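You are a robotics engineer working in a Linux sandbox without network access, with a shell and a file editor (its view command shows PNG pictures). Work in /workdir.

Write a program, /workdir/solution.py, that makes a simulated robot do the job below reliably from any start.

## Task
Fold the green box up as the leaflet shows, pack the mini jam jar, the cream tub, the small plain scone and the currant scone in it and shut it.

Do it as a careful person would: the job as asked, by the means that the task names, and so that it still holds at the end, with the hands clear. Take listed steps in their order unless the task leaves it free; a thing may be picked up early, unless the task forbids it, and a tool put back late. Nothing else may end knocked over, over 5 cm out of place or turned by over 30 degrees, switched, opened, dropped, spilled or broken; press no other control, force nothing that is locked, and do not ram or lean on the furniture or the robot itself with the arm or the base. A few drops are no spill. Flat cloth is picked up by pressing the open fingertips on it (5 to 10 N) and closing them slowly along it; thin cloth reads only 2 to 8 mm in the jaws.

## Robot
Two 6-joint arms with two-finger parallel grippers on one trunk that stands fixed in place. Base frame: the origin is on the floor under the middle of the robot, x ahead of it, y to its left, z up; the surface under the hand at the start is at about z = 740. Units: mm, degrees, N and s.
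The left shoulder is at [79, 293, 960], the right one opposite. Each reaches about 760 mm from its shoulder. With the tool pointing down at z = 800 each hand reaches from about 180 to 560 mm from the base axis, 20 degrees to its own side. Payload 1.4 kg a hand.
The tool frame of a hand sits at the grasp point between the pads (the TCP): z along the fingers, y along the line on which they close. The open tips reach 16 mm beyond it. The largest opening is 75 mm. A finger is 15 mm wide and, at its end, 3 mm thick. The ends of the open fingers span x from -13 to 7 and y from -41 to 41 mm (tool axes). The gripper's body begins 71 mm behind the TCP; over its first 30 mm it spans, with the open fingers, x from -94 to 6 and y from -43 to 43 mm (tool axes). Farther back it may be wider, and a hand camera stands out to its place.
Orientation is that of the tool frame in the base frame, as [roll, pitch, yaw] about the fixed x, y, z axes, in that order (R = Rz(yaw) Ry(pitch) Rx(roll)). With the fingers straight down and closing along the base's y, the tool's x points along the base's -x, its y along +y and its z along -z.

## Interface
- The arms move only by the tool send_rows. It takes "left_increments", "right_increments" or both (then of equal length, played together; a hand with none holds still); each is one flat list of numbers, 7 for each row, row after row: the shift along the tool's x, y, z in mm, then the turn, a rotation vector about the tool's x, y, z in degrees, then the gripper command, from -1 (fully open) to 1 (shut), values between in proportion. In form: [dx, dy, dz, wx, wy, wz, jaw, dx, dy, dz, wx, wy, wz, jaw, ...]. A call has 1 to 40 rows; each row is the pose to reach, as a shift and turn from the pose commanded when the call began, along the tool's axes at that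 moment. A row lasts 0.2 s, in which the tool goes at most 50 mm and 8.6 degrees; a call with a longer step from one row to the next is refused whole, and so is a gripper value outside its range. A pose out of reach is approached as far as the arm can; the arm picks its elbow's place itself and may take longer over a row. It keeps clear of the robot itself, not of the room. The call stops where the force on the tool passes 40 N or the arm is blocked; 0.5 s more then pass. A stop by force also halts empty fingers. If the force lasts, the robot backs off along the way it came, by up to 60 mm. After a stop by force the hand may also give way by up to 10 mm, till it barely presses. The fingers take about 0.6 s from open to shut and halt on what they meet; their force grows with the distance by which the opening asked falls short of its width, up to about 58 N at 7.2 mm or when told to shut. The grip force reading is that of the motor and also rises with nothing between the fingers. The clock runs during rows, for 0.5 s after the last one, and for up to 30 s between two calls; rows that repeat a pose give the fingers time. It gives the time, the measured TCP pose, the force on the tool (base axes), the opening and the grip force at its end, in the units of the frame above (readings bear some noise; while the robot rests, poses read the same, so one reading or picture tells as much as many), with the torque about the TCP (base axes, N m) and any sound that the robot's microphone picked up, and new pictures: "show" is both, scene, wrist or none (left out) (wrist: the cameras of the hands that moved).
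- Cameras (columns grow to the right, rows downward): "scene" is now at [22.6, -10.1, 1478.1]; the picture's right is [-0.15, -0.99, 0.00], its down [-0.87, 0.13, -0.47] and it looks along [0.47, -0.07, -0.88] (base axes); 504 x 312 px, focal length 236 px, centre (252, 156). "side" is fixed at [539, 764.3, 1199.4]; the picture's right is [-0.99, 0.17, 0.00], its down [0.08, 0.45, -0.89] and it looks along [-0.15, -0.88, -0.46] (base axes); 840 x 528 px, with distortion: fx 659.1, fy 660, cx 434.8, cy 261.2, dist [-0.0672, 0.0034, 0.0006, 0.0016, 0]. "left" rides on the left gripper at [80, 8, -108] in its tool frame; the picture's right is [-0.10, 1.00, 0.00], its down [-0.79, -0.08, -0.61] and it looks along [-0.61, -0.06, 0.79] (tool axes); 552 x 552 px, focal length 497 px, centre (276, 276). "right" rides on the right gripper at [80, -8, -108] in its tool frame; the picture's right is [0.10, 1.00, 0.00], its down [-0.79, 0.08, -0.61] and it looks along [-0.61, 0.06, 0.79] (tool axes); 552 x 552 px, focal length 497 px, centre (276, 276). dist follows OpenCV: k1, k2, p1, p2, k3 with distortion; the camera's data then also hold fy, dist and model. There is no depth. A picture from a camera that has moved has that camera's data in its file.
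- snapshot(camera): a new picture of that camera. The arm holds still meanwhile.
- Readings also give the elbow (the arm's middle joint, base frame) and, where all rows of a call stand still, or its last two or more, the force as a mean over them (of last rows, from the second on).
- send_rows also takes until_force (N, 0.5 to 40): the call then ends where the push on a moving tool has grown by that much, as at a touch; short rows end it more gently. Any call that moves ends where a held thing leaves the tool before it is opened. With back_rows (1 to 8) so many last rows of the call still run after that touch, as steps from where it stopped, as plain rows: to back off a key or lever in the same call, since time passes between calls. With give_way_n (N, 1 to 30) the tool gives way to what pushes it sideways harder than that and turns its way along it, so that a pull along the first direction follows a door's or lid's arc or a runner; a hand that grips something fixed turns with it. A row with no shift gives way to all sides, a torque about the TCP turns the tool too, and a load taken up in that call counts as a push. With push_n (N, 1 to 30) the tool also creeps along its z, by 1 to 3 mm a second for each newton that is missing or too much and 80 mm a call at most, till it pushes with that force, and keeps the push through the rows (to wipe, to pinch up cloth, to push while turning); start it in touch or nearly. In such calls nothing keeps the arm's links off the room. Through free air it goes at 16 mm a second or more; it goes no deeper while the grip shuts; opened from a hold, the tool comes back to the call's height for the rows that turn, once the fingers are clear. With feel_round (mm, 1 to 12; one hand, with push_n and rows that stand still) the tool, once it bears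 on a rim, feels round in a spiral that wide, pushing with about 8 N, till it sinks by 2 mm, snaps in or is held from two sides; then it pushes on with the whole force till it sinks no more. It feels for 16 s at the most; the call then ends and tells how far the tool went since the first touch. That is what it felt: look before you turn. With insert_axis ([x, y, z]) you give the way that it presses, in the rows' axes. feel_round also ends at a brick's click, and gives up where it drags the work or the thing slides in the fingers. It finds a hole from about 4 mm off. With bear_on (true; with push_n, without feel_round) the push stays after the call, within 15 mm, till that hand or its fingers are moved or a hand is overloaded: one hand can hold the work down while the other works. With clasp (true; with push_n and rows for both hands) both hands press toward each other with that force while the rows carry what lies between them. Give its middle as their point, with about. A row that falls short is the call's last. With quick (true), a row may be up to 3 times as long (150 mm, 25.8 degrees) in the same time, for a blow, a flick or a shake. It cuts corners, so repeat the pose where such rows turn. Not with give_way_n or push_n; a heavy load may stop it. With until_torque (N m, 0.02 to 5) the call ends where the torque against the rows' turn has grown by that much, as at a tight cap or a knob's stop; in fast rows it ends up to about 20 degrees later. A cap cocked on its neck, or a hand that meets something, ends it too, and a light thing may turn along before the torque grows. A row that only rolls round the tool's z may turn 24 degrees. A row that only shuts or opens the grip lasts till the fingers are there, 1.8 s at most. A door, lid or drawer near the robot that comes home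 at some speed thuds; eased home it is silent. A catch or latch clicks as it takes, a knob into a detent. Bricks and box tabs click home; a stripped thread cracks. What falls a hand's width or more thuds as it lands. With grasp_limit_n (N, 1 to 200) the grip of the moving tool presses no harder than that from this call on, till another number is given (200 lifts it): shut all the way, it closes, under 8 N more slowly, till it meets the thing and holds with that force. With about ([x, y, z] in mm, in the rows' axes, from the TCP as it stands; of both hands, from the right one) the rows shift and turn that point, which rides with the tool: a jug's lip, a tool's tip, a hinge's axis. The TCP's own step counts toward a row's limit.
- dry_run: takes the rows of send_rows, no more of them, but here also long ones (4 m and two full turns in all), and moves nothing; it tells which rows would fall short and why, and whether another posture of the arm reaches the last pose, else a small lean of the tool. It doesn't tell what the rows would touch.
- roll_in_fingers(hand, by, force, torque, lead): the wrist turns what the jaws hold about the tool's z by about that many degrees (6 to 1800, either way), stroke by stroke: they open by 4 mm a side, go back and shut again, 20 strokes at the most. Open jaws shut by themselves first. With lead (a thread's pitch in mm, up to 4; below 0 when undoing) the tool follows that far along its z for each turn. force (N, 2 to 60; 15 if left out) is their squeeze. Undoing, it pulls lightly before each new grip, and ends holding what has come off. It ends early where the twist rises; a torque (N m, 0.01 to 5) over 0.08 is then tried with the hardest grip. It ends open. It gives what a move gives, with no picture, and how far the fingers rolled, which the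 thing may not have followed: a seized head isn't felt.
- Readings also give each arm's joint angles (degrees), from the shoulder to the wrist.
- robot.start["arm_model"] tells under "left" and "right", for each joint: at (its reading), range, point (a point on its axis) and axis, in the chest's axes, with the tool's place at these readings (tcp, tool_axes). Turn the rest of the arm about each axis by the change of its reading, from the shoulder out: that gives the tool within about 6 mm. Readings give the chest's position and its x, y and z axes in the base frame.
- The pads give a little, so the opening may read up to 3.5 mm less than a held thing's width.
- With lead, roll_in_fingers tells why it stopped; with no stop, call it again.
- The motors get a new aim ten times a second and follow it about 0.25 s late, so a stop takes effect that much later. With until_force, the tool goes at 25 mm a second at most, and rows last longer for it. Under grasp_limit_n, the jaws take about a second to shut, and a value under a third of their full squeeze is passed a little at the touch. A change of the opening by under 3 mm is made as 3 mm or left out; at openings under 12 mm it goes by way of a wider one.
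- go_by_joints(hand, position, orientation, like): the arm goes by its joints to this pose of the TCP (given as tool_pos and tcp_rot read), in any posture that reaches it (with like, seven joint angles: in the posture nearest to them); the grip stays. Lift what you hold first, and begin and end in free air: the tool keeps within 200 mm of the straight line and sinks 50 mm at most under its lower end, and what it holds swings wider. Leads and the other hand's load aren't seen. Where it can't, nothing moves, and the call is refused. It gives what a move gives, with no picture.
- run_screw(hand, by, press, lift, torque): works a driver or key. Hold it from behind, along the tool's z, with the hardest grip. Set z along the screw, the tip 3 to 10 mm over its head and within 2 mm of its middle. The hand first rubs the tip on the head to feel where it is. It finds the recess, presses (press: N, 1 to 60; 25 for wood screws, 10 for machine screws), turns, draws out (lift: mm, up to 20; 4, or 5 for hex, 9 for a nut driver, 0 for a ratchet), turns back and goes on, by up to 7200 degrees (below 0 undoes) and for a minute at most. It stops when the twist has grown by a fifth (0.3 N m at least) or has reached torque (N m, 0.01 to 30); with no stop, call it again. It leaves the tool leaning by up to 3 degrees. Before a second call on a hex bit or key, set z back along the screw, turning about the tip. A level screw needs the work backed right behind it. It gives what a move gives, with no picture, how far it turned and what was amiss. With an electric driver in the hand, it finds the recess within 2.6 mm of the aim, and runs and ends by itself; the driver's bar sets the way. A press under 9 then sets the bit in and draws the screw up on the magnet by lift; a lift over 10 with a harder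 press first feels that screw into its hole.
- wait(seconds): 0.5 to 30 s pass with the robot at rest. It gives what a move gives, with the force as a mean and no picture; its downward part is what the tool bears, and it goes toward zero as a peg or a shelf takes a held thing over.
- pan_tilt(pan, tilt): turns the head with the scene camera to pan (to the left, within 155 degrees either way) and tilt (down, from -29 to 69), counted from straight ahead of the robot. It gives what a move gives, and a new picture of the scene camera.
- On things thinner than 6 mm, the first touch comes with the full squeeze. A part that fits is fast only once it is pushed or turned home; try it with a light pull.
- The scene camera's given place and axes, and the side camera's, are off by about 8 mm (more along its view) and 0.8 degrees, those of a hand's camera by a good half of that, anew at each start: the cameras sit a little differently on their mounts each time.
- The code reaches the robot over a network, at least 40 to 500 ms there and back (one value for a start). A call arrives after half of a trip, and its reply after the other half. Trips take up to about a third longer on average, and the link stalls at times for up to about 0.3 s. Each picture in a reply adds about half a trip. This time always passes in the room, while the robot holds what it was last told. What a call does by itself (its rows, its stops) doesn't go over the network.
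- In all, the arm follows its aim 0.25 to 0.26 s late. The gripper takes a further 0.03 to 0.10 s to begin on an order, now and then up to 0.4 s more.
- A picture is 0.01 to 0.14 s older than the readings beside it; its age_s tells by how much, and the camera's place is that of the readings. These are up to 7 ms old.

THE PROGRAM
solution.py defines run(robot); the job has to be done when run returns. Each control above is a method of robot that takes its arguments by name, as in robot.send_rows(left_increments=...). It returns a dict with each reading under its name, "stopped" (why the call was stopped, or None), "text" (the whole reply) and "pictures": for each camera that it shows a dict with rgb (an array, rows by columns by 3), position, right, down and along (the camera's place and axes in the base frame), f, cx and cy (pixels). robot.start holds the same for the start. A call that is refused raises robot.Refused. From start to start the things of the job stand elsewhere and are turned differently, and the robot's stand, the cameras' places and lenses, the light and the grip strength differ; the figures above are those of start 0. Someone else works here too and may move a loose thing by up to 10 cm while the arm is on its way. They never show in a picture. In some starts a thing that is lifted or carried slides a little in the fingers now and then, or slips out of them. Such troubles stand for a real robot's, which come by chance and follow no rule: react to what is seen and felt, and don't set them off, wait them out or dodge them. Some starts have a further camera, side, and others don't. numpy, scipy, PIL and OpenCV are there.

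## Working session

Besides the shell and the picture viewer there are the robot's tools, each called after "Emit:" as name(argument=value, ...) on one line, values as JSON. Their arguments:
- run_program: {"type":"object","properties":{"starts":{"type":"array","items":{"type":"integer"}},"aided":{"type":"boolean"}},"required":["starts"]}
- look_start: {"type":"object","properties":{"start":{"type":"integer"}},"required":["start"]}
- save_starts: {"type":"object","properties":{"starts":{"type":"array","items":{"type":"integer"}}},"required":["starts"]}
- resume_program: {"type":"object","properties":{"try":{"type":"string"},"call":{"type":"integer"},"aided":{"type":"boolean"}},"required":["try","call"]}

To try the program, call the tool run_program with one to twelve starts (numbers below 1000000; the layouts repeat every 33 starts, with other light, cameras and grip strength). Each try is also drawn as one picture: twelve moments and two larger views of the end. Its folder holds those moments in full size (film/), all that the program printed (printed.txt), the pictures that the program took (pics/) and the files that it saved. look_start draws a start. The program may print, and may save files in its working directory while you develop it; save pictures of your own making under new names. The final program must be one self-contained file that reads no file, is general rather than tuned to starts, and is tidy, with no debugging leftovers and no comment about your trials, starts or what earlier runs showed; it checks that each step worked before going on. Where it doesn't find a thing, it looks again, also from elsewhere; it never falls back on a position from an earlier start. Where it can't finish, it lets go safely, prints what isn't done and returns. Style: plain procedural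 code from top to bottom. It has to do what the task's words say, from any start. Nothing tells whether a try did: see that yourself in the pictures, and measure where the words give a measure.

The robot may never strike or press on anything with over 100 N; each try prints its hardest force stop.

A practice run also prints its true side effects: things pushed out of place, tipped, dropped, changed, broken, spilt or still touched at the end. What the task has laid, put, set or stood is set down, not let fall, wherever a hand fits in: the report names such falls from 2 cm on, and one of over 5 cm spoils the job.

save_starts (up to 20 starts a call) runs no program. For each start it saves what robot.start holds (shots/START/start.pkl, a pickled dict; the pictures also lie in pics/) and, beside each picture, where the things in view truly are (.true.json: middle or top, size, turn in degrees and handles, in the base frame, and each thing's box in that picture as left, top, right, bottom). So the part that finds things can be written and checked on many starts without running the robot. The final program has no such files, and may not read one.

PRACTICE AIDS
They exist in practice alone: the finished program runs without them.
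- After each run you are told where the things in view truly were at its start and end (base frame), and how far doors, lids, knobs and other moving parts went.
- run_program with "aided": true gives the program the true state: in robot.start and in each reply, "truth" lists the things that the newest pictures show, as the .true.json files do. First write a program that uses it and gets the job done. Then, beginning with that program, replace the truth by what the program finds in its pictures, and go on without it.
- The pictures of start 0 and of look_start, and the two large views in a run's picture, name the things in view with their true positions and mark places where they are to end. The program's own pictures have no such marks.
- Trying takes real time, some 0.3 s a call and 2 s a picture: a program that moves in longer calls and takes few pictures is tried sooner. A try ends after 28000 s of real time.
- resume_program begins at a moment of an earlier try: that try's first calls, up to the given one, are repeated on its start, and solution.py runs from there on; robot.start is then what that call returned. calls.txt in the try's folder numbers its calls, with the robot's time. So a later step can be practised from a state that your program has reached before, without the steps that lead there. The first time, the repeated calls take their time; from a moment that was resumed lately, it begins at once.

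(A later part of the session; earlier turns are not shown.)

```bash
cd /workdir && cat src/f_carry.py
```

```text
# ---------------------------------------------------------------- going about and looking

HEAD_TILT = 58


def eased(hand, p):
    """The pose, leant toward the hand's shoulder as far as its reach asks."""
    way = S.arm[hand].links[0][:2] - p[:2]
    for extra in range(0, 60, 5):
        leant = p.copy()
        leant[4:6] += extra * way / np.linalg.norm(way)
        if reaches(hand, leant, margin=6):
            return leant
    return p


def route(hand, p, height):
    """Poses that lead up to a height, across, and down to a pose."""
    start, end = (changed(q, z=max(q[2], height)) for q in (here(hand), p))
    count = int(np.linalg.norm(end[:3] - start[:3]) / 80) + 2
    return [eased(hand, q) for q in np.linspace(start, end, count)] + [p]


def travel(hand, p, height=175):
    """Go to a pose by way of a height, and once more, higher up, if something is in the way."""
    for extra in (0, 60):
        went = move(hand, *route(hand, p, height + extra), step=40, spin=7, again=False)
        if went or np.linalg.norm(tip(hand) - p[:3]) < 20:
            return
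    raise Failed(f"the {hand} hand's way is barred")


def rest_pose(hand):
    return pose(SIDE[hand] * 415, 280, 280, 0, (0, -30), 75)


def rest(*hands):
    """Take hands out of the head camera's view of the table."""
    hands = [hand for hand in hands or HANDS if np.linalg.norm((here(hand) - rest_pose(hand))[:3]) > 30]
    if hands:
        move_both({hand: route(hand, rest_pose(hand), 175) for hand in hands}, step=40, spin=7, again=False)
    for hand in hands:
        if S.arm[hand].unsure:
            travel(hand, rest_pose(hand))
            jump(hand, rest_pose(hand))


def viewpoint(hand, target, height, yaw, lean=(0, 0), sight=(-78, 0, 124)):
    """A pose, with the fingertips at a height, from which a hand's camera sees a point."""
    way, best = S.arm[hand].links[0][:2] - target[:2], None
    for extra in range(0, 55, 5):
        p = pose(*target, yaw, lean + extra * way / np.linalg.norm(way), 75)
        axes = tool_pose(p)[1]
        ray = axes @ sight
        eye = target + ray * (height - target[2] + (axes @ (78, 0, -124))[2]) / ray[2]
        p[:3] = eye + axes @ (-78, 0, 124)
        joints, margin = joints_for(hand, p)
        if ray[2] < -30 and margin > 7:
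            best = p
            if joints[2] > 50:
                break
    return best


def look(*cameras):
    """Correct the estimate by new pictures. Returns the last one that fitted, if any."""
    fitted = None
    for camera in cameras:
        shot = take(camera)
        if camera != "scene" and not S.arm[camera].mounted:
            fit_fingertips(shot)
        fitted = shot if fit_box(shot) else fitted
    compare()  #DEV
    return fitted


def look_from(hand, point, height, yaw, lean=(0, 0), over=130):
    """Look at a point of the box with a hand's camera. The yaw is for the right hand."""
    s = SIDE[hand]
    p = viewpoint(hand, on_box(pose(*point))[:3], height, s * yaw, np.multiply(lean, (s, 1)))
    if p is None:
        return None
    travel(hand, p, max(over, height))
    return look(hand)


def locate_blank():
    """Find the flat blank with the head camera."""
    rest()
    for _ in range(3):
        shot = take("scene")
        score, box = find_blank(shot)
        if score > 0.5:
            expect(BOX, box, [8, 8, 2], afresh=True)
            fit_box(shot)
            S.x[BOX.stop - 1] = wrap(S.x[BOX][2])
            compare()  #DEV
            return shot
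    raise Failed("the flat box is not to be seen")


def calibrate():
    """Learn the arms' errors from pictures of the flat blank in several postures."""
    views = ((0, 20, 150, 0, (0, 0)), (60, -25, 110, 70, (0, 0)), (110, 15, 100, 0, (20, -10)),
             (0, -35, 90, 100, (0, -15)), (80, 105, 100, -30, (10, -25)))
    for hand, s in SIDE.items():
        for _ in range(3):
            locate_blank()
            seen = [look_from(hand, (*turned((s * x, y), -S.x[BOX][2]) + (0, 45), 0), height, yaw, lean)
                    for x, y, height, yaw, lean in views]
            if sum(shot is not None for shot in seen) > 1:
                break
        else:
            raise Failed(f"the {hand} hand's camera does not find the box")


# ---------------------------------------------------------------- picking and placing

TIPS_UP = 12


def spot_all(shot, names):
    """Note where the named things stand. Returns the names of those that did not show."""
    missing = []
    for kind in KINDS:
        wanted = [name for name in names if THINGS[name] == kind]
        known = [S.things[name] for name in S.things if THINGS[name] == kind and name not in wanted]
        found = spot_things(shot, kind, TABLE, len(wanted) + len(known), 0.35) if wanted else []
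        found = [p for p in found if all(np.linalg.norm(p - q) > 35 for q in known)][:len(wanted)]
        if len(found) == 2 and wanted[0] in S.things:
            found.sort(key=lambda p: np.linalg.norm(p - S.things[wanted[0]]))
        S.things.update(zip(wanted, found))
        missing += wanted[len(found):]
    log("spotted", {n: S.things[n].round() for n in names if n not in missing}, missing)  #DEV
    return missing


def find_things(names):
    """Find things with the head camera, turning it to either side if need be."""
    rest()
    missing = spot_all(take("scene"), names)
    for pan in (25, -25, 0) if missing else ():
        shot = take("scene", call("pan_tilt", pan=pan, tilt=HEAD_TILT)["pictures"]["scene"])
        missing = spot_all(shot, missing)
    if missing:
        raise Failed(f"the {missing[0]} is not to be seen")


def spot_closely(hand, name, span, least):
    """Where a thing stands by a hand's camera, within a span of where it is thought to be."""
    steps = np.arange(-span - 75, span + 75, 1.5)
    places = S.things[name] + np.stack(np.meshgrid(steps, steps), -1)
    found = spot_things(take(hand), THINGS[name], places, 2, least)
    others = [S.things[other] for other in S.things if other != name]
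    found = [p for p in found if abs(p - S.things[name]).max() < span
             and all(np.linalg.norm(p - q) > 25 for q in others)]
    log("close", name, [p - S.things[name] for p in found], found)  #DEV
    return found[0] if found else None


def grasp_pose(place, yaw, lean, gap=75, z=TIPS_UP):
    """Jaws round an upright thing, the hand leaning toward its camera, which stays off the table."""
    ahead = turned((0, np.interp(lean, (0, 21, 47, 51), (-4.6, 0, 5.8, 1))), yaw)
    return pose(*place + ahead, z + 2.2 * max(lean - 47, 0), yaw, turned((0, -lean), yaw), gap)


def crowding(hand, p, name):
    """By how many mm a hand in a pose comes too near to anything but the named thing."""
    joints, margin = joints_for(hand, p)
    if margin < 5 or not reaches(hand, changed(p, (0, 0, 50))):
        return np.inf
    spheres = body_spheres(hand, joints, p[6])
    centres, radii = spheres[:-7, :3], spheres[:-7, 3]
    if platform_room(spheres) < 12 or (spheres[:, 0] + spheres[:, 3]).max() > S.table_end - 15:
        return np.inf
    gaps = [np.hypot(room(S.air_room, centres), np.maximum(centres[:, 2] - 145, 0)) - 12]
    gaps += [np.hypot(np.maximum(np.linalg.norm(centres[:, :2] - place, axis=1) - 26, 0),
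                      np.maximum(centres[:, 2] - 42, 0)) - 6
             for other, place in S.things.items() if other != name]
    if crease("back") > 45:
        local = np.c_[turned(spheres[:, :2] - S.x[BOX][:2], -S.x[BOX][2]), spheres[:, 2]]
        for middle, half in (((0, 0, 0), (110, 65, 70)), ((0, 65, 0), (150, 8, 250))):
            gaps.append(np.linalg.norm(np.maximum(abs(local - middle) - half, 0), axis=1) - 8)
    return sum(max((spheres[:len(gap), 3] - gap).max(), 0) for gap in gaps)


def best_grasp(name, place, hands, leans):
    """Cost, hand, yaw and lean of the best way to hold a thing at a place."""
    options = []
    for hand in hands:
        out = place - S.arm[hand].links[0][:2]
        heading = np.degrees(np.arctan2(-out[0], out[1]))
        options += [(crowding(hand, grasp_pose(place, heading + twist, lean), name) + abs(twist) / 20
                     + abs(lean - 22) / 15 + 4 * max(lean - 47, 0) + np.linalg.norm(out) / 200, hand, heading + twist, lean)
                    for twist in (0, 20, -20, 45, -45, 70, -70, 90, -90) for lean in leans]
    return min(options)


def holds(hand):
    return 22 < S.reply[hand + "_finger_gap"] < 66


def set_jaws(hand, gap, **options):
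    move(hand, *[changed(here(hand), gap=gap)] * 6, **options)


def pick(name, hands, leans):
    """Take a thing up, looking for it anew if it has gone. Returns the hand and its lean."""
    for attempt in range(6):
        if attempt:
            find_things([name])
        cost, hand, yaw, lean = best_grasp(name, S.things[name], hands, leans)
        log("grasp", name, round(cost, 1), hand, round(yaw), lean)  #DEV
        if np.isinf(cost):
            return None
        rest(OTHER[hand])
        view = viewpoint(hand, np.r_[S.things[name], 30], 150, yaw, sight=(-45, 0, 124))
        travel(hand, grasp_pose(S.things[name], yaw, lean, z=62) if view is None else view)
        place = spot_closely(hand, name, 60, 0.3)
        if place is None:
            continue
        S.things[name], p = place, grasp_pose(place, yaw, lean)
        if np.isinf(crowding(hand, p, name)):
            continue
        travel(hand, changed(p, z=58), 100)
        if spot_closely(hand, name, 14, 0.2) is None:
            continue
        move(hand, p, step=12)
        if tip(hand)[2] < p[2] + 8:
            set_jaws(hand, 0, grasp_limit_n=KINDS[THINGS[name]][3])
            state(hand, "closed " + name)  #DEV
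            move(hand, changed(p, z=58, gap=0), step=12)
            if holds(hand):
                S.held = hand, name, p
                return hand, lean
        set_jaws(hand, 75, grasp_limit_n=200)
    raise Failed(f"the {name} could not be picked up")


def bring(hand, *poses, step=22):
    """Take the held thing through poses. Returns whether it is still in the jaws."""
    if holds(hand):
        move(hand, *[changed(p, gap=0) for p in poses], step=step, spin=5)
    return holds(hand)


def carry(hand, name, p):
    """Carry the held thing to above a pose, no higher than need be."""
    for height in (66, 100, 160):
        poses = route(hand, changed(p, z=height), height)
        if all(crowding(hand, changed(q, gap=50), name) < 8 for q in poses[1:-2]):
            break
    return bring(hand, *poses)


def set_down(hand, name, *poses):
    """Lower the held thing through poses and open the jaws. Returns whether it came along."""
    bring(hand, *poses[:-1], changed(poses[-1], 12 * Z), step=12)
    arrived = bring(hand, changed(poses[-1], -Z), step=4)
    state(hand, "put " + name)  #DEV
    set_jaws(hand, 2 * KINDS[THINGS[name]][0] + 10, grasp_limit_n=200)
    S.held = None
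    move(hand, eased(hand, changed(here(hand), z=max(here(hand)[2], 60))), step=20)
    return arrived


# ---------------------------------------------------------------- making room

OUTLINE = EDGE_POINT[EDGE_CUT][::3, :2]
# Where leaning grippers come low while they fold: half width, and from and to in y.
WORK_ZONES = ((395, -100, 110), (330, -175, 215), (200, -260, 500))


def blank_crowding(box, margin=18):
    """How badly the flat blank fits at a place."""
    points = turned(OUTLINE, box[2]) + box[:2]
    return (np.sum(np.maximum(margin - room(S.air_room, points), 0) ** 2)
            + np.sum(np.maximum(PLATFORM_Y + 10 - points[:, 1], 0) ** 2))


def choose_site():
    """Where the blank has room, and so have the hands that lean out to either side of it."""
    def cost(site):
        hands = np.array([(-315, 20), (315, 20), (130, 130)]) + site[:2]
        return (blank_crowding(site) + 8 * np.sum(np.maximum((90, 90, 50) - room(S.air_room, hands), 0) ** 2)
                + 0.03 * site[0] ** 2 + 2 * (site[1] - 400) ** 2)

    return min((np.array([x, y, 0.0]) for x in range(-130, 101, 5) for y in (395, 400, 405)), key=cost)


def next_stage(box, site):
    """Where to drag the blank next on its way to the site."""
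    way = np.r_[site[:2] - box[:2], wrap(site[2] - box[2])]
    stages = np.ceil(max(np.linalg.norm(way[:2]) / 60, abs(way[2]) / 16))
    if stages <= 1:
        return box + way
    def cost(shift):
        return shift @ shift + sum(blank_crowding(box + (way / stages + shift) * share, 32)
                                   for share in (0.5, 1, (1, 1, 0.5)))

    return box + way / stages + min((np.array([x, y, 0]) for x in range(-48, 49, 12) for y in range(-48, 49, 12)), key=cost)


def in_the_way(site, margin):
    """The cells of the table's map that the blank crosses on its way or that the folding needs."""
    box, cells = S.x[BOX], on_blank(TABLE, S.x[BOX], margin + 30)
    for _ in range(14):
        box = next_stage(box, site)
        cells |= on_blank(TABLE, box, margin + 35)
    x, y = (TABLE - site[:2]).transpose(2, 0, 1)
    for half, near, far in WORK_ZONES:
        cells |= (abs(x) < half + margin) & (y > near - margin) & (y < far + margin)
    return cells


def parking_place(name, barred, hand, lean):
    """Cost and pose of the nearest free place to which a hand with this lean can bring a thing."""
    places = TABLE[::3, ::3].reshape(-1, 2)
    costs = np.linalg.norm(places - S.things[name], axis=1) / 20 + 1000 * barred[::3, ::3].ravel()
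    costs += 5 * np.maximum(50 - room(S.floor_room, places), 0) + np.maximum(100 - room(S.air_room, places), 0)
    span = np.linalg.norm(places - S.arm[hand].links[0][:2], axis=1)
    costs += np.maximum(span - 455 - 4.5 * lean, 0) + np.maximum(span - 540, 0) / 10 + np.maximum(340 - places[:, 1], 0)
    for other in S.things.keys() - {name}:
        costs += 3 * np.maximum(110 - np.linalg.norm(places - S.things[other], axis=1), 0)
    options = [(best_grasp(name, places[k], [hand], [lean]), k) for k in np.argsort(costs)[:40:8]]
    (cost, _, yaw, _), k = min(options, key=lambda option: option[0][0] + costs[option[1]])
    return cost + costs[k], places[k], grasp_pose(places[k], yaw, lean)


def park(name, barred):
    """Move a thing out of the barred cells of the table's map."""
    for _ in range(5):
        grasps = [best_grasp(name, S.things[name], [hand], [lean])
                  for hand in HANDS for lean in (5, 14, 22, 32, 42, 47, 51)]
        plans = [(cost + parking_place(name, barred, hand, lean)[0], hand, lean)
                 for cost, hand, _, lean in grasps if cost < min(grasps)[0] + 12]
        if not plans:
            raise Failed(f"the {name} is out of reach")
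        cost, hand, lean = min(plans)
        if pick(name, [hand], [lean]):
            _, place, p = parking_place(name, barred, hand, lean)
            log("park", name, place, round(cost), lean)  #DEV
            carry(hand, name, p)
            if set_down(hand, name, p):
                S.things[name] = place
                return
        find_things([name])
    raise Failed(f"the {name} could not be moved")


def clear_site(site):
    """Move the things that are in the way of the folding."""
    for _ in range(8):
        find_things(list(THINGS))
        needed = in_the_way(site, 0)
        names = [name for name in THINGS if room(1.0 * needed, S.things[name]) > 0.5]
        if not names:
            return
        name = min(names, key=lambda n: best_grasp(n, S.things[n], HANDS, (22, 42))[0])
        park(name, in_the_way(site, 18))
    raise Failed("there is no room to fold the box")


def stroke(hand, a, b):
    """Poses at either end of a pressing fingertip's way between two points, or None where it has no room."""
    s = SIDE[hand]
    for yaw, out, ahead in ((0, 25, 0), (0, 20, -25), (90, 0, -25), (90, 0, 15)):
        ends = [eased(hand, pose(*q, 3, s * yaw, (s * out, ahead))) for q in (a, b)]
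        if all(q[1] > S.table_front + 25 and crowding(hand, q, None) < 12
               and platform_room(hand_spheres(hand, changed(q, (0, -25, -35)))) > 10 for q in ends):
            return ends
    return None


def drag(goal):
    """Slide the blank with a pressing fingertip of each hand. It follows them only in part, and turns
    with them only if they are far apart."""
    box = S.x[BOX].copy()
    first, last = box - 0.2 * (goal - box), box + (goal - box) * (1.05, 1.05, 1.4)
    ways = [[turned(spot, q[2]) + q[:2] for q in (first, last)]
            for spot in ((-165, 0), (165, 0), (0, 195), (0, -65), (-60, 70), (60, 70))]
    pairs = [(left, right) for left in ways for right in ways if min(right[k][0] - left[k][0] for k in (0, 1)) > 60]
    for left, right in sorted(pairs, key=lambda pair: -np.linalg.norm(pair[0][0] - pair[1][0])):
        pair = {"left": stroke("left", *left), "right": stroke("right", *right)}
        if all(pair.values()) and all(hands_apart(a, b) > 15 for a, b in zip(*pair.values())):
            break
    else:
        raise Failed("the hands do not reach the flat box")
    log("pair", [q[0][:6].round() for q in pair.values()])  #DEV
    move_both({hand: route(hand, changed(a, z=12), 120) for hand, (a, b) in pair.items()}, step=35, spin=7)
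    move_both({hand: [a, changed(a, push=-7 * Z)] for hand, (a, b) in pair.items()}, step=8)
    pull = {hand: 3.5 * (b - a)[:3] / max(np.linalg.norm((b - a)[:3]), 10) - 7 * Z for hand, (a, b) in pair.items()}
    count = int(max(np.linalg.norm((b - a)[:3]) for a, b in pair.values()) / 9) + 2
    move_both({hand: [changed(q, push=pull[hand]) for q in np.linspace(a, b, count)] + [changed(b, push=-7 * Z)]
               for hand, (a, b) in pair.items()}, step=12)
    move_both({hand: [b, changed(b, z=40)] for hand, (a, b) in pair.items()}, step=15)
    log("dragged", box, "->", goal)  #DEV


def bring_blank(site):
    """Drag the blank to the site, with its lid away from the robot."""
    for attempt in range(22):
        locate_blank()
        slack = 1 + attempt // 8
        if np.linalg.norm(S.x[BOX][:2] - site[:2]) < 9 * slack and abs(S.x[BOX][2]) < 3 * slack:
            return
        clear_site(site)
        drag(next_stage(S.x[BOX], site))
    raise Failed("the flat box could not be slid into place")


def get_ready():
    """Look round, learn the arms' errors, and lay the blank out with room about it."""
    for hand in HANDS:
        jump(hand, rest_pose(hand))
    call("pan_tilt", pan=0, tilt=HEAD_TILT)
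    calibrate()
    shot = locate_blank()
    find_things(list(THINGS))
    map_room(shot)
    site = choose_site()
    log("site", site)  #DEV
    save("cal")  #DEV
    bring_blank(site)
    calibrate()
    bring_blank(site)
    clear_site(site)
```

```bash
cd /workdir && cat src/g_fold.py
```

```text
# ---------------------------------------------------------------- poses and looks for the folding

def folded(angles):
    """The estimate with some creases set otherwise."""
    x = S.x.copy()
    x[[CREASE[name] for name in angles]] = list(angles.values())
    return x


def on_panel(angles, name, point, off=0):
    """Where a point of the flat blank lies, so far off its panel's middle plane, and the panel's axes."""
    rotations, shifts = panel_frames(folded(angles))
    k = NAMES.index(name)
    return rotations[k] @ (*point, off) + shifts[k], rotations[k]


def touch(angles, name, point, off, yaw, lean, force=0, gap=0, finger=0):
    """A fingertip at a point of a panel, pushing it the way it folds."""
    place, axes = on_panel(angles, name, point, off)
    return pose(*place, yaw + S.x[BOX][2], turned(lean, S.x[BOX][2]), gap, finger, axes[:, 2] * force)


def astride(angles, name, point, heading, flip, gap=0):
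    """The jaws on either face of a panel, the hand lying in its plane toward a heading."""
    place, axes = on_panel(angles, name, point)
    along, across = -np.array([cos(heading), sin(heading), 0]), flip * np.array([-sin(heading), cos(heading), 0])
    return pose_of(place, axes @ np.c_[across, np.cross(along, across), along], gap)


def box_shift(x, y, z):
    return np.r_[turned((x, y), S.x[BOX][2]), z]


def agreement(shots, x):
    """About how many more square mm of green than of other colours the box would cover in pictures."""
    rotations, shifts = panel_frames(x)
    total = 0
    for shot in shots:
        mask = np.zeros(shot.green.shape, np.uint8)
        for k, name in enumerate(NAMES):
            corners = np.array(PANELS[name][3]) @ rotations[k][:, :2].T + shifts[k]
            cv2.fillPoly(mask, [np.int32(np.clip(project(shot, corners) - 0.5, -4000, 4000) * 8)], 1, shift=3)
        covered = (mask > shot.hidden)
        scale = np.linalg.norm(shot.eye - (*x[BOX][:2], 0)) / shot.f
        total += (2 * np.count_nonzero(shot.green[covered] > 0.13) - covered.sum()) * scale ** 2
    return total


def scan(shots, index, values, cost):
    """The one value for some entries of the estimate that fits the pictures best. Leaving the present
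    value has a cost for each unit."""
    x, scores = S.x.copy(), []
    for value in values:
        x[index] = value
        scores.append(agreement(shots, x) - min(cost * abs(value - S.x[index[0]]), 1200))
    return values[np.argmax(scores)]


def align(shots, scans, reach):
    """Bring the estimate near enough to the pictures for the fit by edges. Each scan names creases and
    the range that they may be in; reach is how far the box may have slid."""
    expected = S.x.copy()
    for share in (1, 0.5, 0.25):
        for *names, low, high in scans:
            index = [CREASE[name] for name in names]
            S.x[index] = expected[index]
            S.x[index] = scan(shots, index, np.arange(low, high + 1, 3), 80)
            expect(index, None, 3, afresh=True)
        for k, span in zip(range(BOX.start, BOX.stop), (reach, reach, reach / 3)):
            S.x[k] = scan(shots, [k], S.x[k] + np.linspace(-span, span, 11) * share, 0)
    log("aligned", S.x[BOX] - expected[BOX], [(s[0], round(expected[CREASE[s[0]]]), round(crease(s[0]))) for s in scans])  #DEV
    expect(BOX, None, [4, 4, 1.2])


def study(shots, scans=()):
    """Correct the estimate by pictures, searching wider if the box is not where it was left."""
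    before = S.x.copy(), S.cov.copy()
    note_study(shots, scans)  #DEV
    for reach in (15, 60, 120):
        S.x, S.cov = before[0].copy(), before[1].copy()
        align(shots, scans, reach)
        fitted = False
        for shot in shots:
            aim_camera(shot)
            fitted = bool(fit_box(shot, 0.55)) or fitted
        if fitted:
            compare()  #DEV
            return
    raise Failed("the box is not to be made out")


def glance(*scans):
    study([take("scene")], scans)


def standby_pose(hand):
    """Beside the box, with a view of its walls or, once it is packed, of its lid."""
    s = SIDE[hand]
    if len(S.packed) == len(THINGS):
        return on_box(pose(s * 225, -25, 190, s * 80, (s * 42, -6), 75))
    return on_box(pose(s * 205, -35, 150, s * 75, (s * 6, 0), 75))


def stand_by(hand):
    if np.linalg.norm((here(hand) - standby_pose(hand))[:7]) > 25:
        travel(hand, standby_pose(hand), 150)
    if S.arm[hand].unsure:
        jump(hand, standby_pose(hand))


def inspect(hand, *scans):
    """Look at the box with the head and, from beside it, with a hand."""
    stand_by(hand)
    shots = [take("scene")]
    keep_truth()  #DEV
    shots.append(take(hand))
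    keep_truth(True)  #DEV
    study(shots, scans)


def let_go(hand, gap, shift=(0, 0, 70)):
    """Ease off, open the jaws, and leave by a shift in the box frame."""
    p = changed(here(hand), gap=gap)
    move(hand, changed(here(hand)), p, p, p, changed(p, box_shift(*shift)), step=20)


def grips_card(hand):
    return 0.9 < S.reply[hand + "_finger_gap"] < 8


# ---------------------------------------------------------------- front and back wall

def press_floor(brace=0, meanwhile=None):
    """Hold the floor down with the left hand, bracing it toward the robot by some newtons. The right
    hand may take up the load as the floor sinks: meanwhile gives its pose for each share of it."""
    p, shares = on_box(pose(-28, 20, 3, -4, (-20, 8))), (0.15, 0.3, 0.45, 0.6, 0.8, 1)
    if np.linalg.norm(tip("left") - p[:3]) > 14:
        travel("left", changed(p, z=10 + 44 * sin(crease("floor"))), 120)
        move("left", p, step=5)
        paths = {"left": [changed(p, push=share * box_shift(0, -brace, -22)) for share in shares]}
        if meanwhile:
            paths["right"] = [meanwhile(min(share / 0.45, 1)) for share in shares]
        move_both(paths, step=14)
        state("left", "floor")  #DEV
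    expect_crease("floor", 0, 0)


def draw_up_ear(hand, tilt):
    """Nothing gets under the flat blank, so an ear is drawn up by the friction at its edge."""
    s, name = SIDE[hand], hand + " back ear"

    def at_edge(angle, inward=0, up=0):
        p = touch({name: angle}, name, (s * 157.4, 89), -0.5, 0, (s * (tilt - 0.6 * angle), -pitch))
        return changed(p, 0.08 * pitch * Z, push=on_panel({name: angle}, name, (0, 0))[1] @ (-s * inward, 0, up))

    for pitch in range(0, 25, 4):
        if reaches(hand, at_edge(35), margin=8):
            break
    log("pitch", pitch)  #DEV
    travel(hand, changed(at_edge(0), box_shift(s * 6, 0, 12)), 100)
    move(hand, changed(at_edge(0), box_shift(s * 4, 0, 0), push=-4 * Z), at_edge(0, 6.5, -6), step=5)
    state(hand, "edge")  #DEV
    move(hand, *[at_edge(a, 6.5, min(a / 18, 0.8)) for a in range(0, 43, 7)], step=10, spin=5)
    peek("lifted", hand)  #DEV
    move(hand, *[changed(here(hand), box_shift(s * x, 0, z)) for x, z in ((0, 0), (15, 20), (40, 30))], step=15)
    expect_crease(name, 10, 7)


def fold_back_ear(hand):
    """Get under a back ear and press it flat, so that it stays upright."""
    s, name = SIDE[hand], hand + " back ear"

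    def at(angle, force=0):
        out, off, tilt = (np.interp(angle, (0, 50, 120), v) for v in ((47, 42, 42), (-8, -3, -3), (50, 40, 18)))
        p = touch({name: angle}, name, (s * (EAR_X + out), 100), off, s * angle / 8.5, (s * tilt, -10), force)
        return changed(p, z=max(p[2], 3), push=p[8:11])

    travel(hand, changed(at(0), box_shift(s * 30, 0, 30)), 110)
    move(hand, changed(at(0), box_shift(s * 25, 0, 5)), changed(at(0), box_shift(s * 15, 0, 0)), at(0), step=14)
    move(hand, *[at(a, a / 70) for a in range(15, 170, 15)], at(172, 3), at(172, 3), step=14)
    peek("flat", hand)  #DEV
    move(hand, at(150, 1), at(120), at(90), changed(at(85), box_shift(s * 10, 0, 60)), step=20)
    expect_crease(name, 90, 3)
    expect(CREASE["back"], None, 0.2 * crease("back"))
    inspect(hand, (name, -12, 110))
    return crease(name) > 60


def ear_grip(hand, angle, lean, gap=0, force=0):
    """The jaws on the upright back ear, with the back wall at an angle."""
    y, z = turned((40, 33), angle) + (WALL_Y, CARD / 2)
    return on_box(pose(SIDE[hand] * EAR_X, y, z, 0, (0, lean), gap, push=-force * Z))


def longest_stroke(hand):
    """By how much a hand can turn the back wall in one grip: from its reach to its camera's lowest."""
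    leans = [lean for lean in range(-30, 3) if reaches(hand, ear_grip(hand, crease("back"), lean), margin=10)]
    return max(leans, default=-30) + 57


def swing_back_wall(hand, end):
    """Take the back wall by its ear and turn it up. Returns the hand's pose for each angle."""
    start, lean = crease("back"), min(longest_stroke(hand) - 57, max(end - crease("back") - 51, -12))

    def at(angle, gap=0, force=0):
        return ear_grip(hand, angle, lean - (angle - start), gap, force)

    for _ in range(3):
        travel(hand, changed(ear_grip(hand, start, lean - 12, 36), box_shift(0, -15, 70)), 150)
        move(hand, at(start, 36), step=20)
        set_jaws(hand, 0)
        state(hand, "ear")  #DEV
        if grips_card(hand):
            move(hand, *[at(a, 0, 4.5) for a in np.linspace(start, end, 5)[1:]], step=10, spin=5)
            peek("swung", "scene")  #DEV
            return at
        let_go(hand, 36, (0, -15, 70))
        inspect(hand)
    raise Failed("the back wall's ear could not be gripped")


def bend_back_wall(hand, end):
    """Bend the back wall so that it keeps a part of the angle."""
    end = min(end, crease("back") + longest_stroke(hand))
    at, stays = swing_back_wall(hand, end), 0.6 * (end - 14)
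    move(hand, at(stays + 8, 0, 2), step=10, spin=5)
    let_go(hand, 36, (0, -20, 70))
    expect_crease("back", stays - 2, 3)


def start_back_wall():
    """Fold an ear and bend the back wall by it. The blank then rocks back and lifts its front."""
    press_floor()
    inspect("right")
    for tilt in (14, 12, 16, 13, 15, 11, 17, 14):
        press_floor()
        draw_up_ear("right", tilt)
        inspect("right")
        if crease("right back ear") > 7 and fold_back_ear("right"):
            break
    else:
        raise Failed("no ear of the flat box could be lifted")
    save("ear")  #DEV
    let_go("left", 0)
    stand_by("left")
    for end in (51, 56, 60):
        bend_back_wall("right", end)
        expect_crease("floor", crease("back"), 3)
        inspect("right", ("back", "floor", 0, 40))
        if crease("floor") > 12:
            return
    raise Failed("the back wall does not stay bent")


def rock_back():
    """Tip the blank back on its lid, which lifts its front off the table."""
    p = on_box(pose(40, 150, 5, 0, (15, -25)))
    travel("right", changed(p, z=60), 130)
    move("right", p, changed(p, z=60), step=12)
    expect_crease("floor", crease("back"), 3)
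    inspect("right", ("floor", 0, 30))


def fold_front_wall():
    """Get a finger under the front wall and press it over so far that it stays upright."""
    def at(angle, force=0):
        gap, x, y = (np.interp(angle, (25, 90, 150), v) for v in ((72, 42, 32), (22, 26, 26), (-38, -31, -29)))
        off = -2 - 19 * sin(max(90 + y - angle, 0))
        return touch({"floor": 0, "front": angle}, "front", (34, -WALL_Y - 47), off, 88, (x, y), force, gap, -1)

    for _ in range(4):
        start = max(crease("front") - 8, 22)
        if start > 22:
            press_floor(3.5)
        elif crease("floor") < 12:
            rock_back()
        travel("right", changed(at(start), box_shift(0, -34, 42)), 130)
        move("right", at(start), step=14)
        if start == 22:
            press_floor(3.5, lambda share: at(22 + 6 * share, 1.6 * share))
        expect_crease("front", start + 3, 6)
        glance()
        peek("pressed", "scene"); state("right")  #DEV
        force = sweep("right", at, start + 6, 165, 1.9, most=11)
        peek("over", "scene")  #DEV
        farthest = tip("right")
        move("right", *[at(a, force * (a - 90) / 80) for a in (150, 130, 110, 90)], at(75),
             changed(at(75), box_shift(0, -25, 45)), step=20)
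        let_go("left", 0, (0, 0, 120))
        stand_by("left")
        expect_crease("front", 86, 3)
        expect_crease("floor", crease("back"), 3)
        for hand in HANDS:
            expect_crease(hand + " front ear", -36, 6)
        inspect("right", ("floor", 0, 30), ("front", 0, 100), ("left front ear", "right front ear", -45, 6))
        _, y, z = to_box(farthest)
        stays = min(0.6 * (np.degrees(np.arctan2(z - CARD, -WALL_Y - y)) - 13), crease("front"))
        log("stays", stays)  #DEV
        if stays > 77:
            return
        expect_crease("front", stays, 4)
    raise Failed("the front wall does not stay up")


def front_grip(hand, angles, gap=0, force=0):
    s = SIDE[hand]
    return changed(astride(angles, "front", (s * 58, -100), s * 18 - 90, s, gap), push=-force * Z)


def hold_front(hand, site):
    """Take the box by its front wall and hold it down at the site."""
    for _ in range(3):
        p = front_grip(hand, {}, 40)
        p[3:6] = front_grip(hand, {"front": min(crease("front"), 100 - crease("floor"))})[3:6]
        travel(hand, changed(p, -60 * tool_pose(p)[1][:, 2]), 160)
        move(hand, p, step=20)
        set_jaws(hand, 0)
        state(hand, "front")  #DEV
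        if grips_card(hand):
            upright = {"floor": 0, "front": 88}
            lifted = changed(front_grip(hand, upright), 6 * Z)
            expect(BOX, site)
            move(hand, lifted, changed(front_grip(hand, upright), 6 * Z), front_grip(hand, upright),
                 front_grip(hand, upright, 0, 7), step=10)
            expect_crease("floor", 0, 0.5)
            expect_crease("front", 88, 1.5)
            inspect(OTHER[hand])
            return
        let_go(hand, 40)
        inspect(hand, ("floor", 0, 30), ("front", 50, 100))
    raise Failed("the front wall could not be gripped")


# ---------------------------------------------------------------- ears and side walls

def fold_front_ear(hand):
    s, name = SIDE[hand], hand + " front ear"

    def at(angle, force=0):
        return touch({name: angle}, name, (s * (EAR_X + 42), -103), -5, s * (angle / 4.9 - 20), (s * 12, -8), force)

    for _ in range(3):
        start = min(crease(name), 60)
        travel(hand, at(start - 25), 120)
        move(hand, *[at(a, np.clip((a - start) / 70, 0, 2.5)) for a in np.arange(start - 20, 170, 15)],
             at(172, 2.5), at(172, 2.5), step=14)
        peek("flat", hand)  #DEV
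        move(hand, at(150, 1), at(120), at(90), changed(at(85), z=110), step=20)
        expect_crease(name, 94, 3)
        inspect(hand, (name, -42, 110))
        if crease(name) > 70:
            return
    raise Failed(f"the {name} does not stay in")


def flap_pose(hand, outer, curl, roll, gap=0, force=0, out=36, y=-5, pitch=32, off=None):
    """One fingertip on the back of a side's inner wall. The side is up by outer and bent over by curl."""
    s, top = SIDE[hand], min(max(curl / 2, curl - 13), 90)
    off = -4 - 26 * np.tan(np.radians(max(0, 100 - roll - outer - curl))) if off is None else off
    place, axes = on_panel({hand + " outer": outer, hand + " top": top, hand + " inner": curl - top, "floor": 0},
                           hand + " inner", (s * (INNER_X + out), y), off)
    gap = np.clip((105 - s * to_box(place)[0]) / cos(roll), 0, 70) if gap is None else gap
    tool = turn(Z * S.x[BOX][2]) @ turn(Y * s * roll) @ turn(X * pitch) @ FINGERS_DOWN
    return pose_of(place, tool, gap, -s, axes[:, 2] * force)


def raise_side(hand):
    """Bend a side up so that it stays off the table. The other hand lifts the box to let a finger under."""
    s, holder = SIDE[hand], OTHER[hand]

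    def at(outer, curl=0, force=0, off=None):
        return flap_pose(hand, outer, curl, 50, 0, force, 42, 0, 28, off)

    for _ in range(3):
        low, under = changed(here(holder)), changed(at(0, off=0), 6.5 * Z)
        move(holder, low, changed(low, 45 * Z), step=15)
        travel(hand, changed(under, box_shift(s * 36, 0, 5)), 115)
        move(hand, under, step=14)
        move(holder, low, changed(low, push=-12 * Z), step=12)
        move(hand, *[at(a, a / 4, a / 75) for a in (25, 37, 50, 62, 75, 88)], step=15)
        peek("up", "scene")  #DEV
        move(hand, at(65, 10, 0.3), at(38), changed(at(33), box_shift(s * 25, 0, 0)),
             changed(at(33), box_shift(s * 25, 0, 90)), step=20)
        expect_crease(hand + " outer", 40, 3)
        inspect(hand, (hand + " outer", 0, 60))
        if crease(hand + " outer") > 25:
            return
    raise Failed(f"the {hand} side does not stay up")


def roll_side(hand):
    """Stand a side up and roll its inner wall over the ears, till the open jaws are astride both."""
    start = flap_pose(hand, crease(hand + " outer") - 6, 0, 50, 45)
    travel(hand, changed(start, box_shift(SIDE[hand] * 25, 0, 0)), 150)
    move(hand, flap_pose(hand, crease(hand + " outer") - 2, 0, 50, 45), step=20)
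    for stage in ((65, 4, 50, 45, 0.6), (90, 25, 48, 52, 2), (90, 60, 42, 52, 3), (90, 90, 30, None, 3.5),
                  (90, 105, 24, None, 4), (90, 125, 17, None, 4), (90, 150, 6, None, 3)):
        move(hand, flap_pose(hand, *stage), step=12, spin=4)
        peek(stage[:2], "scene+" + hand)  #DEV


def seat_pose(hand, z, gap, force=0, inward=0):
    """The jaws astride a side wall, with the palm over its top."""
    return on_box(pose_of((SIDE[hand] * (99.5 - inward), 10, z), turn(X * 41) @ FINGERS_DOWN, gap, 0, -force * Z, 82))


def seat_side(hand):
    """Pinch the inner wall home and press on the top till its tabs click into the floor."""
    move(hand, seat_pose(hand, 32, 38, inward=14), seat_pose(hand, 17, 36, inward=12), step=12)
    for _ in range(3):
        move(hand, *[seat_pose(hand, 17, 0)] * 6, grasp_limit_n=200)
        move(hand, *[seat_pose(hand, 17, 0)] * 2, grasp_limit_n=6)
        state(hand, "pinched")  #DEV
        heard = ""
        for force in (12, 17, 21, 24):
            move(hand, seat_pose(hand, 14, 0, force), step=8)
            state(hand, force)  #DEV
            heard += S.reply.get("heard") or ""
            if "click" in heard:
                break
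        move(hand, seat_pose(hand, 14, 0, 8), step=10, grasp_limit_n=200)
        peek("seated", "scene+" + hand)  #DEV
        if "click" in heard:
            for part, angle in (("outer", 90), ("top", 90), ("inner", 90), ("front ear", 90), ("back ear", 90)):
                expect_crease(f"{hand} {part}", angle, 1)
            return
        move(hand, seat_pose(hand, 20, 0), *[seat_pose(hand, 20, 22, inward=5)] * 3, step=10)
    raise Failed(f"the {hand} side wall does not lock")


def fold_box():
    start_back_wall()
    save("back")  #DEV
    fold_front_wall()
    save("front")  #DEV
    site = np.array([S.x[BOX][0], 388, 0])
    fold_left(site)
    save("left")  #DEV
    fold_right(site)
    save("right")  #DEV
    lock_sides()


def fold_left(site):
    hold_front("right", site)
    fold_front_ear("left")
    if not any(fold_back_ear("left") for _ in range(3)):
        raise Failed("the left back ear does not stay in")
    raise_side("left")
    for _ in range(4):
        bend_back_wall("left", 96)
        inspect("left", ("back", 10, 70))
        if crease("back") > max(33, 87 - longest_stroke("right")):
            break
    let_go("right", 40, (20, 0, 90))
    inspect("right", ("floor", 0, 45))


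def fold_right(site):
    stand_by("right")
    hold_front("left", site)
    fold_front_ear("right")
    raise_side("right")


def lock_sides():
    at = swing_back_wall("right", 89)
    move("right", at(89, 0, 15), step=10)
    expect_crease("back", 87, 2)
    let_go("left", 40, (-20, 0, 90))
    inspect("left")
    save("up")  #DEV
    roll_side("left")
    seat_side("left")
    let_go("right", 36, (0, -10, 70))
    inspect("right")
    save("one")  #DEV
    roll_side("right")
    seat_side("right")
    for hand in HANDS:
        move(hand, seat_pose(hand, 18, 0))
        let_go(hand, 30, (0, -20, 100))
        stand_by(hand)
    inspect("right")
```

```bash
cd /workdir && cat src/h_shut.py; cat dev/data.py dev/t_find.py; ls shots | tr '\n' ' '
```

```text
# ---------------------------------------------------------------- packing

# The places in the box, back row first, and the leans with which a hand gets down to each row.
BACK_LEANS, FRONT_LEANS = (44, 47), (19, 24, 28)
SLOTS_IN_BOX = (((-42, 24), BACK_LEANS), ((18, 24), BACK_LEANS), ((44, -22), FRONT_LEANS), ((-16, -22), FRONT_LEANS))


def pack_next(slot, leans):
    """Put the handiest of the things that are still out at a place in the box. Returns its name."""
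    waiting = [name for name in THINGS if name not in S.packed]
    find_things(waiting)
    costs = {name: [best_grasp(name, S.things[name], HANDS, row)[0] for row in (leans, FRONT_LEANS)] for name in waiting}
    name = min(waiting, key=lambda n: 2 * costs[n][0] - min(costs[n][1], 15))
    held = pick(name, HANDS, leans) if costs[name][0] < 20 else None
    if held is None:
        park(name, np.linalg.norm(TABLE - S.x[BOX][:2], axis=2) < 250)
        return None
    hand, lean = held
    side = np.sign(to_box(tip(hand))[0])
    beside, over, p = (grasp_pose(place, 0, lean, z=z) for place, z in (
        ((side * 235, -25), 98), ((slot[0], min(slot[1], -5)), 98), (slot, TIPS_UP + CARD + 1)))
    over[4] = p[4] = -8 * np.round(slot[0] / 45)
    beside, over, p = on_box(beside), on_box(over), on_box(p)
    carry(hand, name, beside)
    bring(hand, beside, over)
    if set_down(hand, name, changed(p, z=58), p):
        move(hand, changed(over, gap=here(hand)[6]), changed(beside, z=140), step=25)
    return name


def filled(slot):
    """Whether the head camera sees something other than green card at a place in the box."""
    rest()
    shot = take("scene")
    study([shot])
    points = [on_box(pose(slot[0] + x, slot[1] + y, 33))[:3] for x in range(-12, 13, 4) for y in range(-8, 13, 4)]
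    log("filled", np.mean(sample(shot.green, project(shot, np.array(points))) < 0.11))  #DEV
    return np.mean(sample(shot.green, project(shot, np.array(points))) < 0.11) > 0.5


def pack():
    rest()
    glance()
    for slot, leans in SLOTS_IN_BOX:
        for _ in range(6):
            name = pack_next(slot, leans)
            if filled(slot) and name:
                break
        else:
            raise Failed("the things could not be put in the box")
        S.things[name] = on_box(pose(*slot, 0))[:2]
        S.packed.append(name)
        save(f"packed{len(S.packed)}")  #DEV


# ---------------------------------------------------------------- wings, tuck flap and lid

def tuck_grip(hand, lid, tuck, gap=0, force=0):
    """The jaws on the tuck flap, pushing toward the lid's crease."""
    s, angles = SIDE[hand], {"lid": lid, "tuck": tuck}
    p = astride(angles, "tuck", (s * 55, TUCK_Y + 32), 90 - s * 60, -s, gap)
    way = on_panel(angles, "lid", (s * 55, LID_Y))[0] - p[:3]
    return changed(p, push=way / np.linalg.norm(way) * force)


def hold_tuck(hand):
    for _ in range(3):
        p = tuck_grip(hand, crease("lid"), crease("tuck"), 50)
        away = -tool_pose(p)[1][:, 2]
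        travel(hand, changed(p, 75 * away), 150)
        move(hand, p, step=25)
        set_jaws(hand, 0)
        state(hand, "tuck")  #DEV
        if grips_card(hand):
            move(hand, tuck_grip(hand, -1, 0, 0, 5), step=10)
            expect_crease("lid", -1, 1.5)
            expect_crease("tuck", 0, 2)
            return
        leave_tuck(hand)
        glance(("lid", -20, 30))
    raise Failed("the lid could not be gripped")


def leave_tuck(hand, gap=40):
    p = changed(here(hand), gap=gap)
    move(hand, changed(here(hand)), p, p, changed(p, -75 * tool_pose(p)[1][:, 2]), step=20)


def fold_wing(hand):
    """Get behind a wing and press it flat on the lid, so that it stays turned in."""
    s, name = SIDE[hand], hand + " wing"

    def at(angle, force=0):
        heading, tilt = (np.interp(angle, (0, 90, 172), v) for v in ((7, -20, -68), (54, 54, 48)))
        return touch({name: angle}, name, (s * (WING_X + 43), LID_Y + 62), -5, s * 85,
                     (s * tilt * cos(heading), tilt * sin(heading)), force)

    for _ in range(3):
        start = min(crease(name), 60) - 14
        travel(hand, changed(at(start), box_shift(s * 55, -30, 10)), 140)
        move(hand, changed(at(start), box_shift(s * 35, 0, 0)), at(start), step=25)
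        move(hand, *[at(a, np.interp(a - start, (0, 35, 70, 190), (0, 1, 1.8, 2.6))) for a in np.arange(start + 20, 165, 20)],
             at(172, 2.6), at(172, 2.6), step=14)
        peek("flat", "scene+" + hand)  #DEV
        move(hand, at(150, 1), at(120), at(85), changed(at(85), box_shift(s * 50, -30, 20)), step=20)
        expect_crease(name, 97, 2)
        inspect(hand, (name, 0, 110))
        if crease(name) > 88:
            return
    raise Failed(f"the {name} does not stay in")


def fold_wings():
    """One hand holds the lid up by its tuck flap while the other folds a wing. Last, bend the flap."""
    hold_tuck("right")
    fold_wing("left")
    hold_tuck("left")
    leave_tuck("right")
    fold_wing("right")
    move("left", *[tuck_grip("left", lid, tuck, 0, 5) for lid, tuck in ((-3, 15), (-5, 45), (-6, 70), (-6, 86))], step=12)
    peek("bent", "scene+right")  #DEV
    move("left", tuck_grip("left", -4, 64, 0, 2), tuck_grip("left", -2, 46), step=12)
    leave_tuck("left", 30)
    expect_crease("lid", -2, 4)
    expect_crease("tuck", 40, 4)
    inspect("left", ("lid", -15, 20), ("tuck", 0, 70))


def press_side(hand):
    """Hold the box down by the top of a side wall."""
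    s = SIDE[hand]
    p = on_box(pose(s * 99.5, -22, 68, 0, (s * 27, -5)))
    travel(hand, changed(p, z=80), 130)
    move(hand, p, changed(p, push=-8 * Z), changed(p, push=-18 * Z), step=8)


def crush_tuck(hand):
    """Push the tuck flap's edge toward the lid's crease, which bends the flap and not the lid."""
    def at(lid, tuck, force=0, short=0):
        angles = {"lid": lid, "tuck": tuck}
        edge = on_panel(angles, "tuck", (0, 307.8), -1.5)[0]
        way = on_panel(angles, "lid", (0, LID_Y))[0] - edge
        way /= np.linalg.norm(way)
        p = on_box(pose(0, 0, 0, 0, (SIDE[hand] * 22, -max(lid + tuck - 128, 0)), bear=15))
        return changed(p, edge - p[:3] - tool_pose(p)[1] @ (-21.4, 0, -15.4) - way * short, push=way * force)

    lid, tuck = crease("lid"), crease("tuck")
    travel(hand, changed(at(lid + 5, tuck, short=15), box_shift(90, -60, -10)), 150)
    move(hand, changed(at(lid + 5, tuck, short=15), box_shift(0, -30, 0)), at(lid + 3, tuck, short=8), at(lid + 3, tuck), step=25)
    for stage in ((17, tuck + 6, 1.5), (24, max(tuck + 12, 70), 2.2), (24, 95, 2.5), (24, 117, 3.5), (24, 117, 5)):
        move(hand, at(*stage), step=10)
        peek(stage, "scene+" + hand)  #DEV
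    move(hand, at(22, 100, 1), at(17, 62), at(17, 55, short=15), changed(at(17, 55, short=15), box_shift(30, -45, 0)), step=15)
    expect_crease("lid", 0, 5)
    expect_crease("tuck", 57, 3)
    inspect(hand, ("lid", -15, 30), ("tuck", 30, 80))


def cage_pose(hand, lid, tuck, effort=0, slack=0):
    """One fingertip on the tuck flap, with the push that holds both creases; the other over the lid."""
    s, angles = SIDE[hand], {"lid": lid, "tuck": tuck}
    lean = s * np.interp(lid, (0, 50), (32, 12)), -np.interp(lid, (0, 66), (8, 30))
    p = touch(angles, "tuck", (s * 35, TUCK_Y + 34), -1.5, s * 90, lean, 0, 0, -s)
    place, axes = on_panel(angles, "lid", (0, 200), -1.5)
    gap = (place - p[:3]) @ axes[:, 2] / (-s * tool_pose(p)[1][:, 1] @ axes[:, 2]) + slack
    levers = [np.cross(axes[:, 0], p[:3] - on_panel(angles, name, (0, y))[0])
              for name, y in (("lid", LID_Y), ("tuck", TUCK_Y))]
    moments = 56 + 0.8 * lid - 45 * sin(lid), 1.9 * min(20 + tuck - crease("tuck"), 28 + 0.4 * tuck)
    return changed(p, gap=np.clip(gap, 0, 75), push=effort * np.linalg.pinv(levers) @ moments)


def lid_pose(hand, angle, lean, force=0, gap=75):
    """The fingertip that is farther from the robot on the lid."""
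    s = SIDE[hand]
    return touch({"lid": angle}, "lid", (s * 35, LID_Y + 82), -1.5, s * 90, (s * 12, -lean), force, gap, s)


def enter_tuck(hand):
    """Steer the tuck flap in behind the front wall, and take the lid over with the other finger.
    Returns whether the hand got so far."""
    s, lid, tuck = SIDE[hand], crease("lid"), crease("tuck")
    p = changed(cage_pose(hand, lid, tuck), gap=55)
    travel(hand, changed(p, box_shift(s * 60, -110, 0), z=238), 238)
    move(hand, changed(p, z=238), p, step=15)
    tucks = np.interp(range(15), (-1, 1, 4, 9, 12, 14), (tuck, 80, 100, 111, 111, 106))
    if not steer(hand, [cage_pose(hand, angle, tucks[k], 1, max(12 - 3 * k, 0))
                        for k, angle in enumerate(np.linspace(max(lid, 0), 72, 16)[1:])]):
        p = changed(here(hand), tip(hand) - here(hand)[:3], gap=75)
        move(hand, p, p, changed(p, box_shift(s * 30, -20, 0), z=238), step=10)
        return False
    save("entered")  #DEV
    p = here(hand)
    p[:3], p[7] = p[:3] + tool_pose(p)[1][:, 1] * p[7] * p[6], -p[7]
    S.arm[hand].goal = p
    move(hand, lid_pose(hand, 73, 10, 2, p[6] + 4), step=5)
    state(hand, "over"); peek("", "scene+" + hand)  #DEV
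    expect_crease("lid", 77, 3)
    return True


def press_lid(hand):
    for angle, force in ((crease("lid"), 2), (85, 3), (90, 4), (90, 9)):
        move(hand, lid_pose(hand, angle, 8, force), step=5)
        state(hand, angle); peek("", "scene+" + hand)  #DEV
    let_go(hand, 75, (SIDE[hand] * 40, -20, 100))


def lift_lid(hand):
    """Raise the lid again with a finger under the tuck flap's edge."""
    def at(lid, below=0, force=0):
        edge, axes = on_panel({"lid": lid}, "tuck", (SIDE[hand] * 30, 307.8))
        p = on_box(pose(0, 0, 0, SIDE[hand] * 90, (SIDE[hand] * 12, -42)))
        way = on_panel({"lid": lid}, "lid", (0, 0))[1][:, 2]
        return changed(p, edge - p[:3] + 20 * tool_pose(p)[1][:, 2] - (7 + below) * Z, push=-way * force)

    lid = crease("lid")
    travel(hand, changed(at(lid, 12), box_shift(40, -32, 0)), 170)
    move(hand, at(lid, 12), step=15)
    move(hand, *[at(a, 0, 1) for a in np.linspace(lid, -14, 7)], step=12)
    peek("lifted", "scene+" + hand)  #DEV
    move(hand, at(5), at(15, 10), changed(at(15, 10), box_shift(40, -50, 0)), step=15)
    expect_crease("lid", 2, 5)
    inspect(hand, ("lid", -15, 60), ("tuck", 30, 90))


def close_lid():
    """The left hand holds the box while the right one shuts it."""
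    for _ in range(5):
        press_side("left")
        if crease("lid") > 64:
            travel("right", lid_pose("right", crease("lid") - 12, 8), 170)
            press_lid("right")
        else:
            if crease("lid") > 15:
                lift_lid("right")
            if crease("tuck") < 52:
                crush_tuck("right")
            save("tuck")  #DEV
            if enter_tuck("right"):
                press_lid("right")
        if lid_is_shut():
            return
    raise Failed("the lid does not stay shut")


def lid_is_shut():
    let_go("left", 0, (-20, 0, 90))
    rest("left")
    expect_crease("lid", 90, 2)
    expect_crease("tuck", 66, 2)
    inspect("right", ("lid", 9, 92), ("tuck", 36, 110))
    return crease("lid") > 86


def shut():
    fold_wings()
    save("wings")  #DEV
    close_lid()
    rest()


# ---------------------------------------------------------------- the job

def withdraw(hand):
    """Put back what a hand carries, let go and get clear."""
    if S.held and S.held[0] == hand:
        _, name, p = S.held
        carry(hand, name, p)
        set_down(hand, name, p)
    p = changed(here(hand), gap=max(here(hand)[6], 35))
    move(hand, changed(here(hand)), p, p, p, eased(hand, changed(p, z=max(p[2], 170))), step=20, grasp_limit_n=200)
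    rest(hand)


def run(robot):
    set_up(robot)
    steps = {"laid out": get_ready, "folded": fold_box, "packed": pack, "shut": shut}
    try:
        for name, step in list(steps.items()):
            step()
            del steps[name]
            save(name.replace(" ", "_"))  #DEV
    except (Failed, robot.Refused) as trouble:
        print(f"Not done: the box is not {', '.join(steps)}. Reason: {trouble}.")
        note_failure()  #DEV
        for hand in HANDS:
            try:
                withdraw(hand)
            except (Failed, robot.Refused):
                print(f"The {hand} hand could not get clear.")
import json,glob,pickle,os,types,sys
sys.path.insert(0,'/workdir/dev')
from core import *
STARTS=sorted(map(int,os.listdir('/workdir/shots')))
def load(k,cam=None):
    st=pickle.load(open(f'/workdir/shots/{k}/start.pkl','rb')); set_up(types.SimpleNamespace(start=st)); T={}
    for f in glob.glob(f'/workdir/shots/{k}/pics/*{cam or ""}.true.json'):
        d=json.load(open(f)); d=d if isinstance(d,list) else d['things']
        for t in d: t['xy']=np.array([-t['centre'][1],t['centre'][0]]) if 'centre' in t else None; T[t['name']]=t
    return st,T
def grid(ims,cols,out='/workdir/view/a.png'):
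    ims=list(ims)
    while len(ims)%cols: ims.append(0*ims[0])
    cv2.imwrite(out,np.vstack([np.hstack(ims[i:i+cols]) for i in range(0,len(ims),cols)]))
from data import *
import time
SHOW[0]=False; ims=[]; R={k:[] for k in KINDS}; W={k:[] for k in KINDS}
for k in STARTS:
    st,T=load(k); sh=take('scene',st['pictures']['scene']); t0=time.time()
    sc,b=find_blank(sh); tb=T['green box']; e=np.r_[b[:2]-tb['xy'],wrap(b[2]-tb['yaw']-90)]
    if sc<.5 or abs(e[:2]).max()>30 or abs(e[2])>4: print(k,'blank',round(sc,2),e)
    S.x[BOX]=b; S.things={}
    for kind in KINDS:
        s=thing_scores(sh,kind,TABLE); tr=[t['xy'] for n,t in T.items() if kind in n]
        for p in tr:
            d=np.linalg.norm(TABLE-p,axis=2); px=project(sh,np.array([[*(p+o),30] for o in ((0,0),(25,0),(-25,0),(0,25),(0,-25))]))
            if sample(sh.hidden,px,1).max()==0: R[kind].append((round(s[d<30].max(),2),k))
            s[d<45]=0; S.things[len(S.things)]=p
        i=np.unravel_index(s.argmax(),s.shape); W[kind].append((round(s.max(),2),k,*TABLE[i]))
    map_room(sh)
    if k<33:
        px=project(sh,np.dstack([TABLE,0*TABLE[...,0]])).astype(np.float32); im=cv2.remap(sh.rgb[...,::-1].copy(),px[...,0],px[...,1],1)
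        im[S.floor_room==0]//=2; im[S.air_room==0,2]=200; im=im[::-1].copy(); cv2.putText(im,str(k),(5,15),0,.5,(0,255,255)); ims.append(cv2.resize(im,None,fx=.8,fy=.8))
for kind in KINDS: print(kind,len(R[kind]),'\n true',[(float(a),b) for a,b in sorted(R[kind])[:6]],'\n false',[tuple(map(float,w)) for w in sorted(W[kind])[-5:]])
print(time.time()-t0); grid(ims,6)
0 1 10 105 11 111 114 116 12 13 14 15 16 17 18 19 2 20 21 22 23 24 25 26 27 28 29 3 30 31 32 34 39 4 44 45 48 5 50 51 54 59 6 61 63 64 65 66 67 68 69 7 70 71 72 73 74 75 76 77 78 79 8 80 81 82 83 84 85 9 92 94 96 97 98 
```

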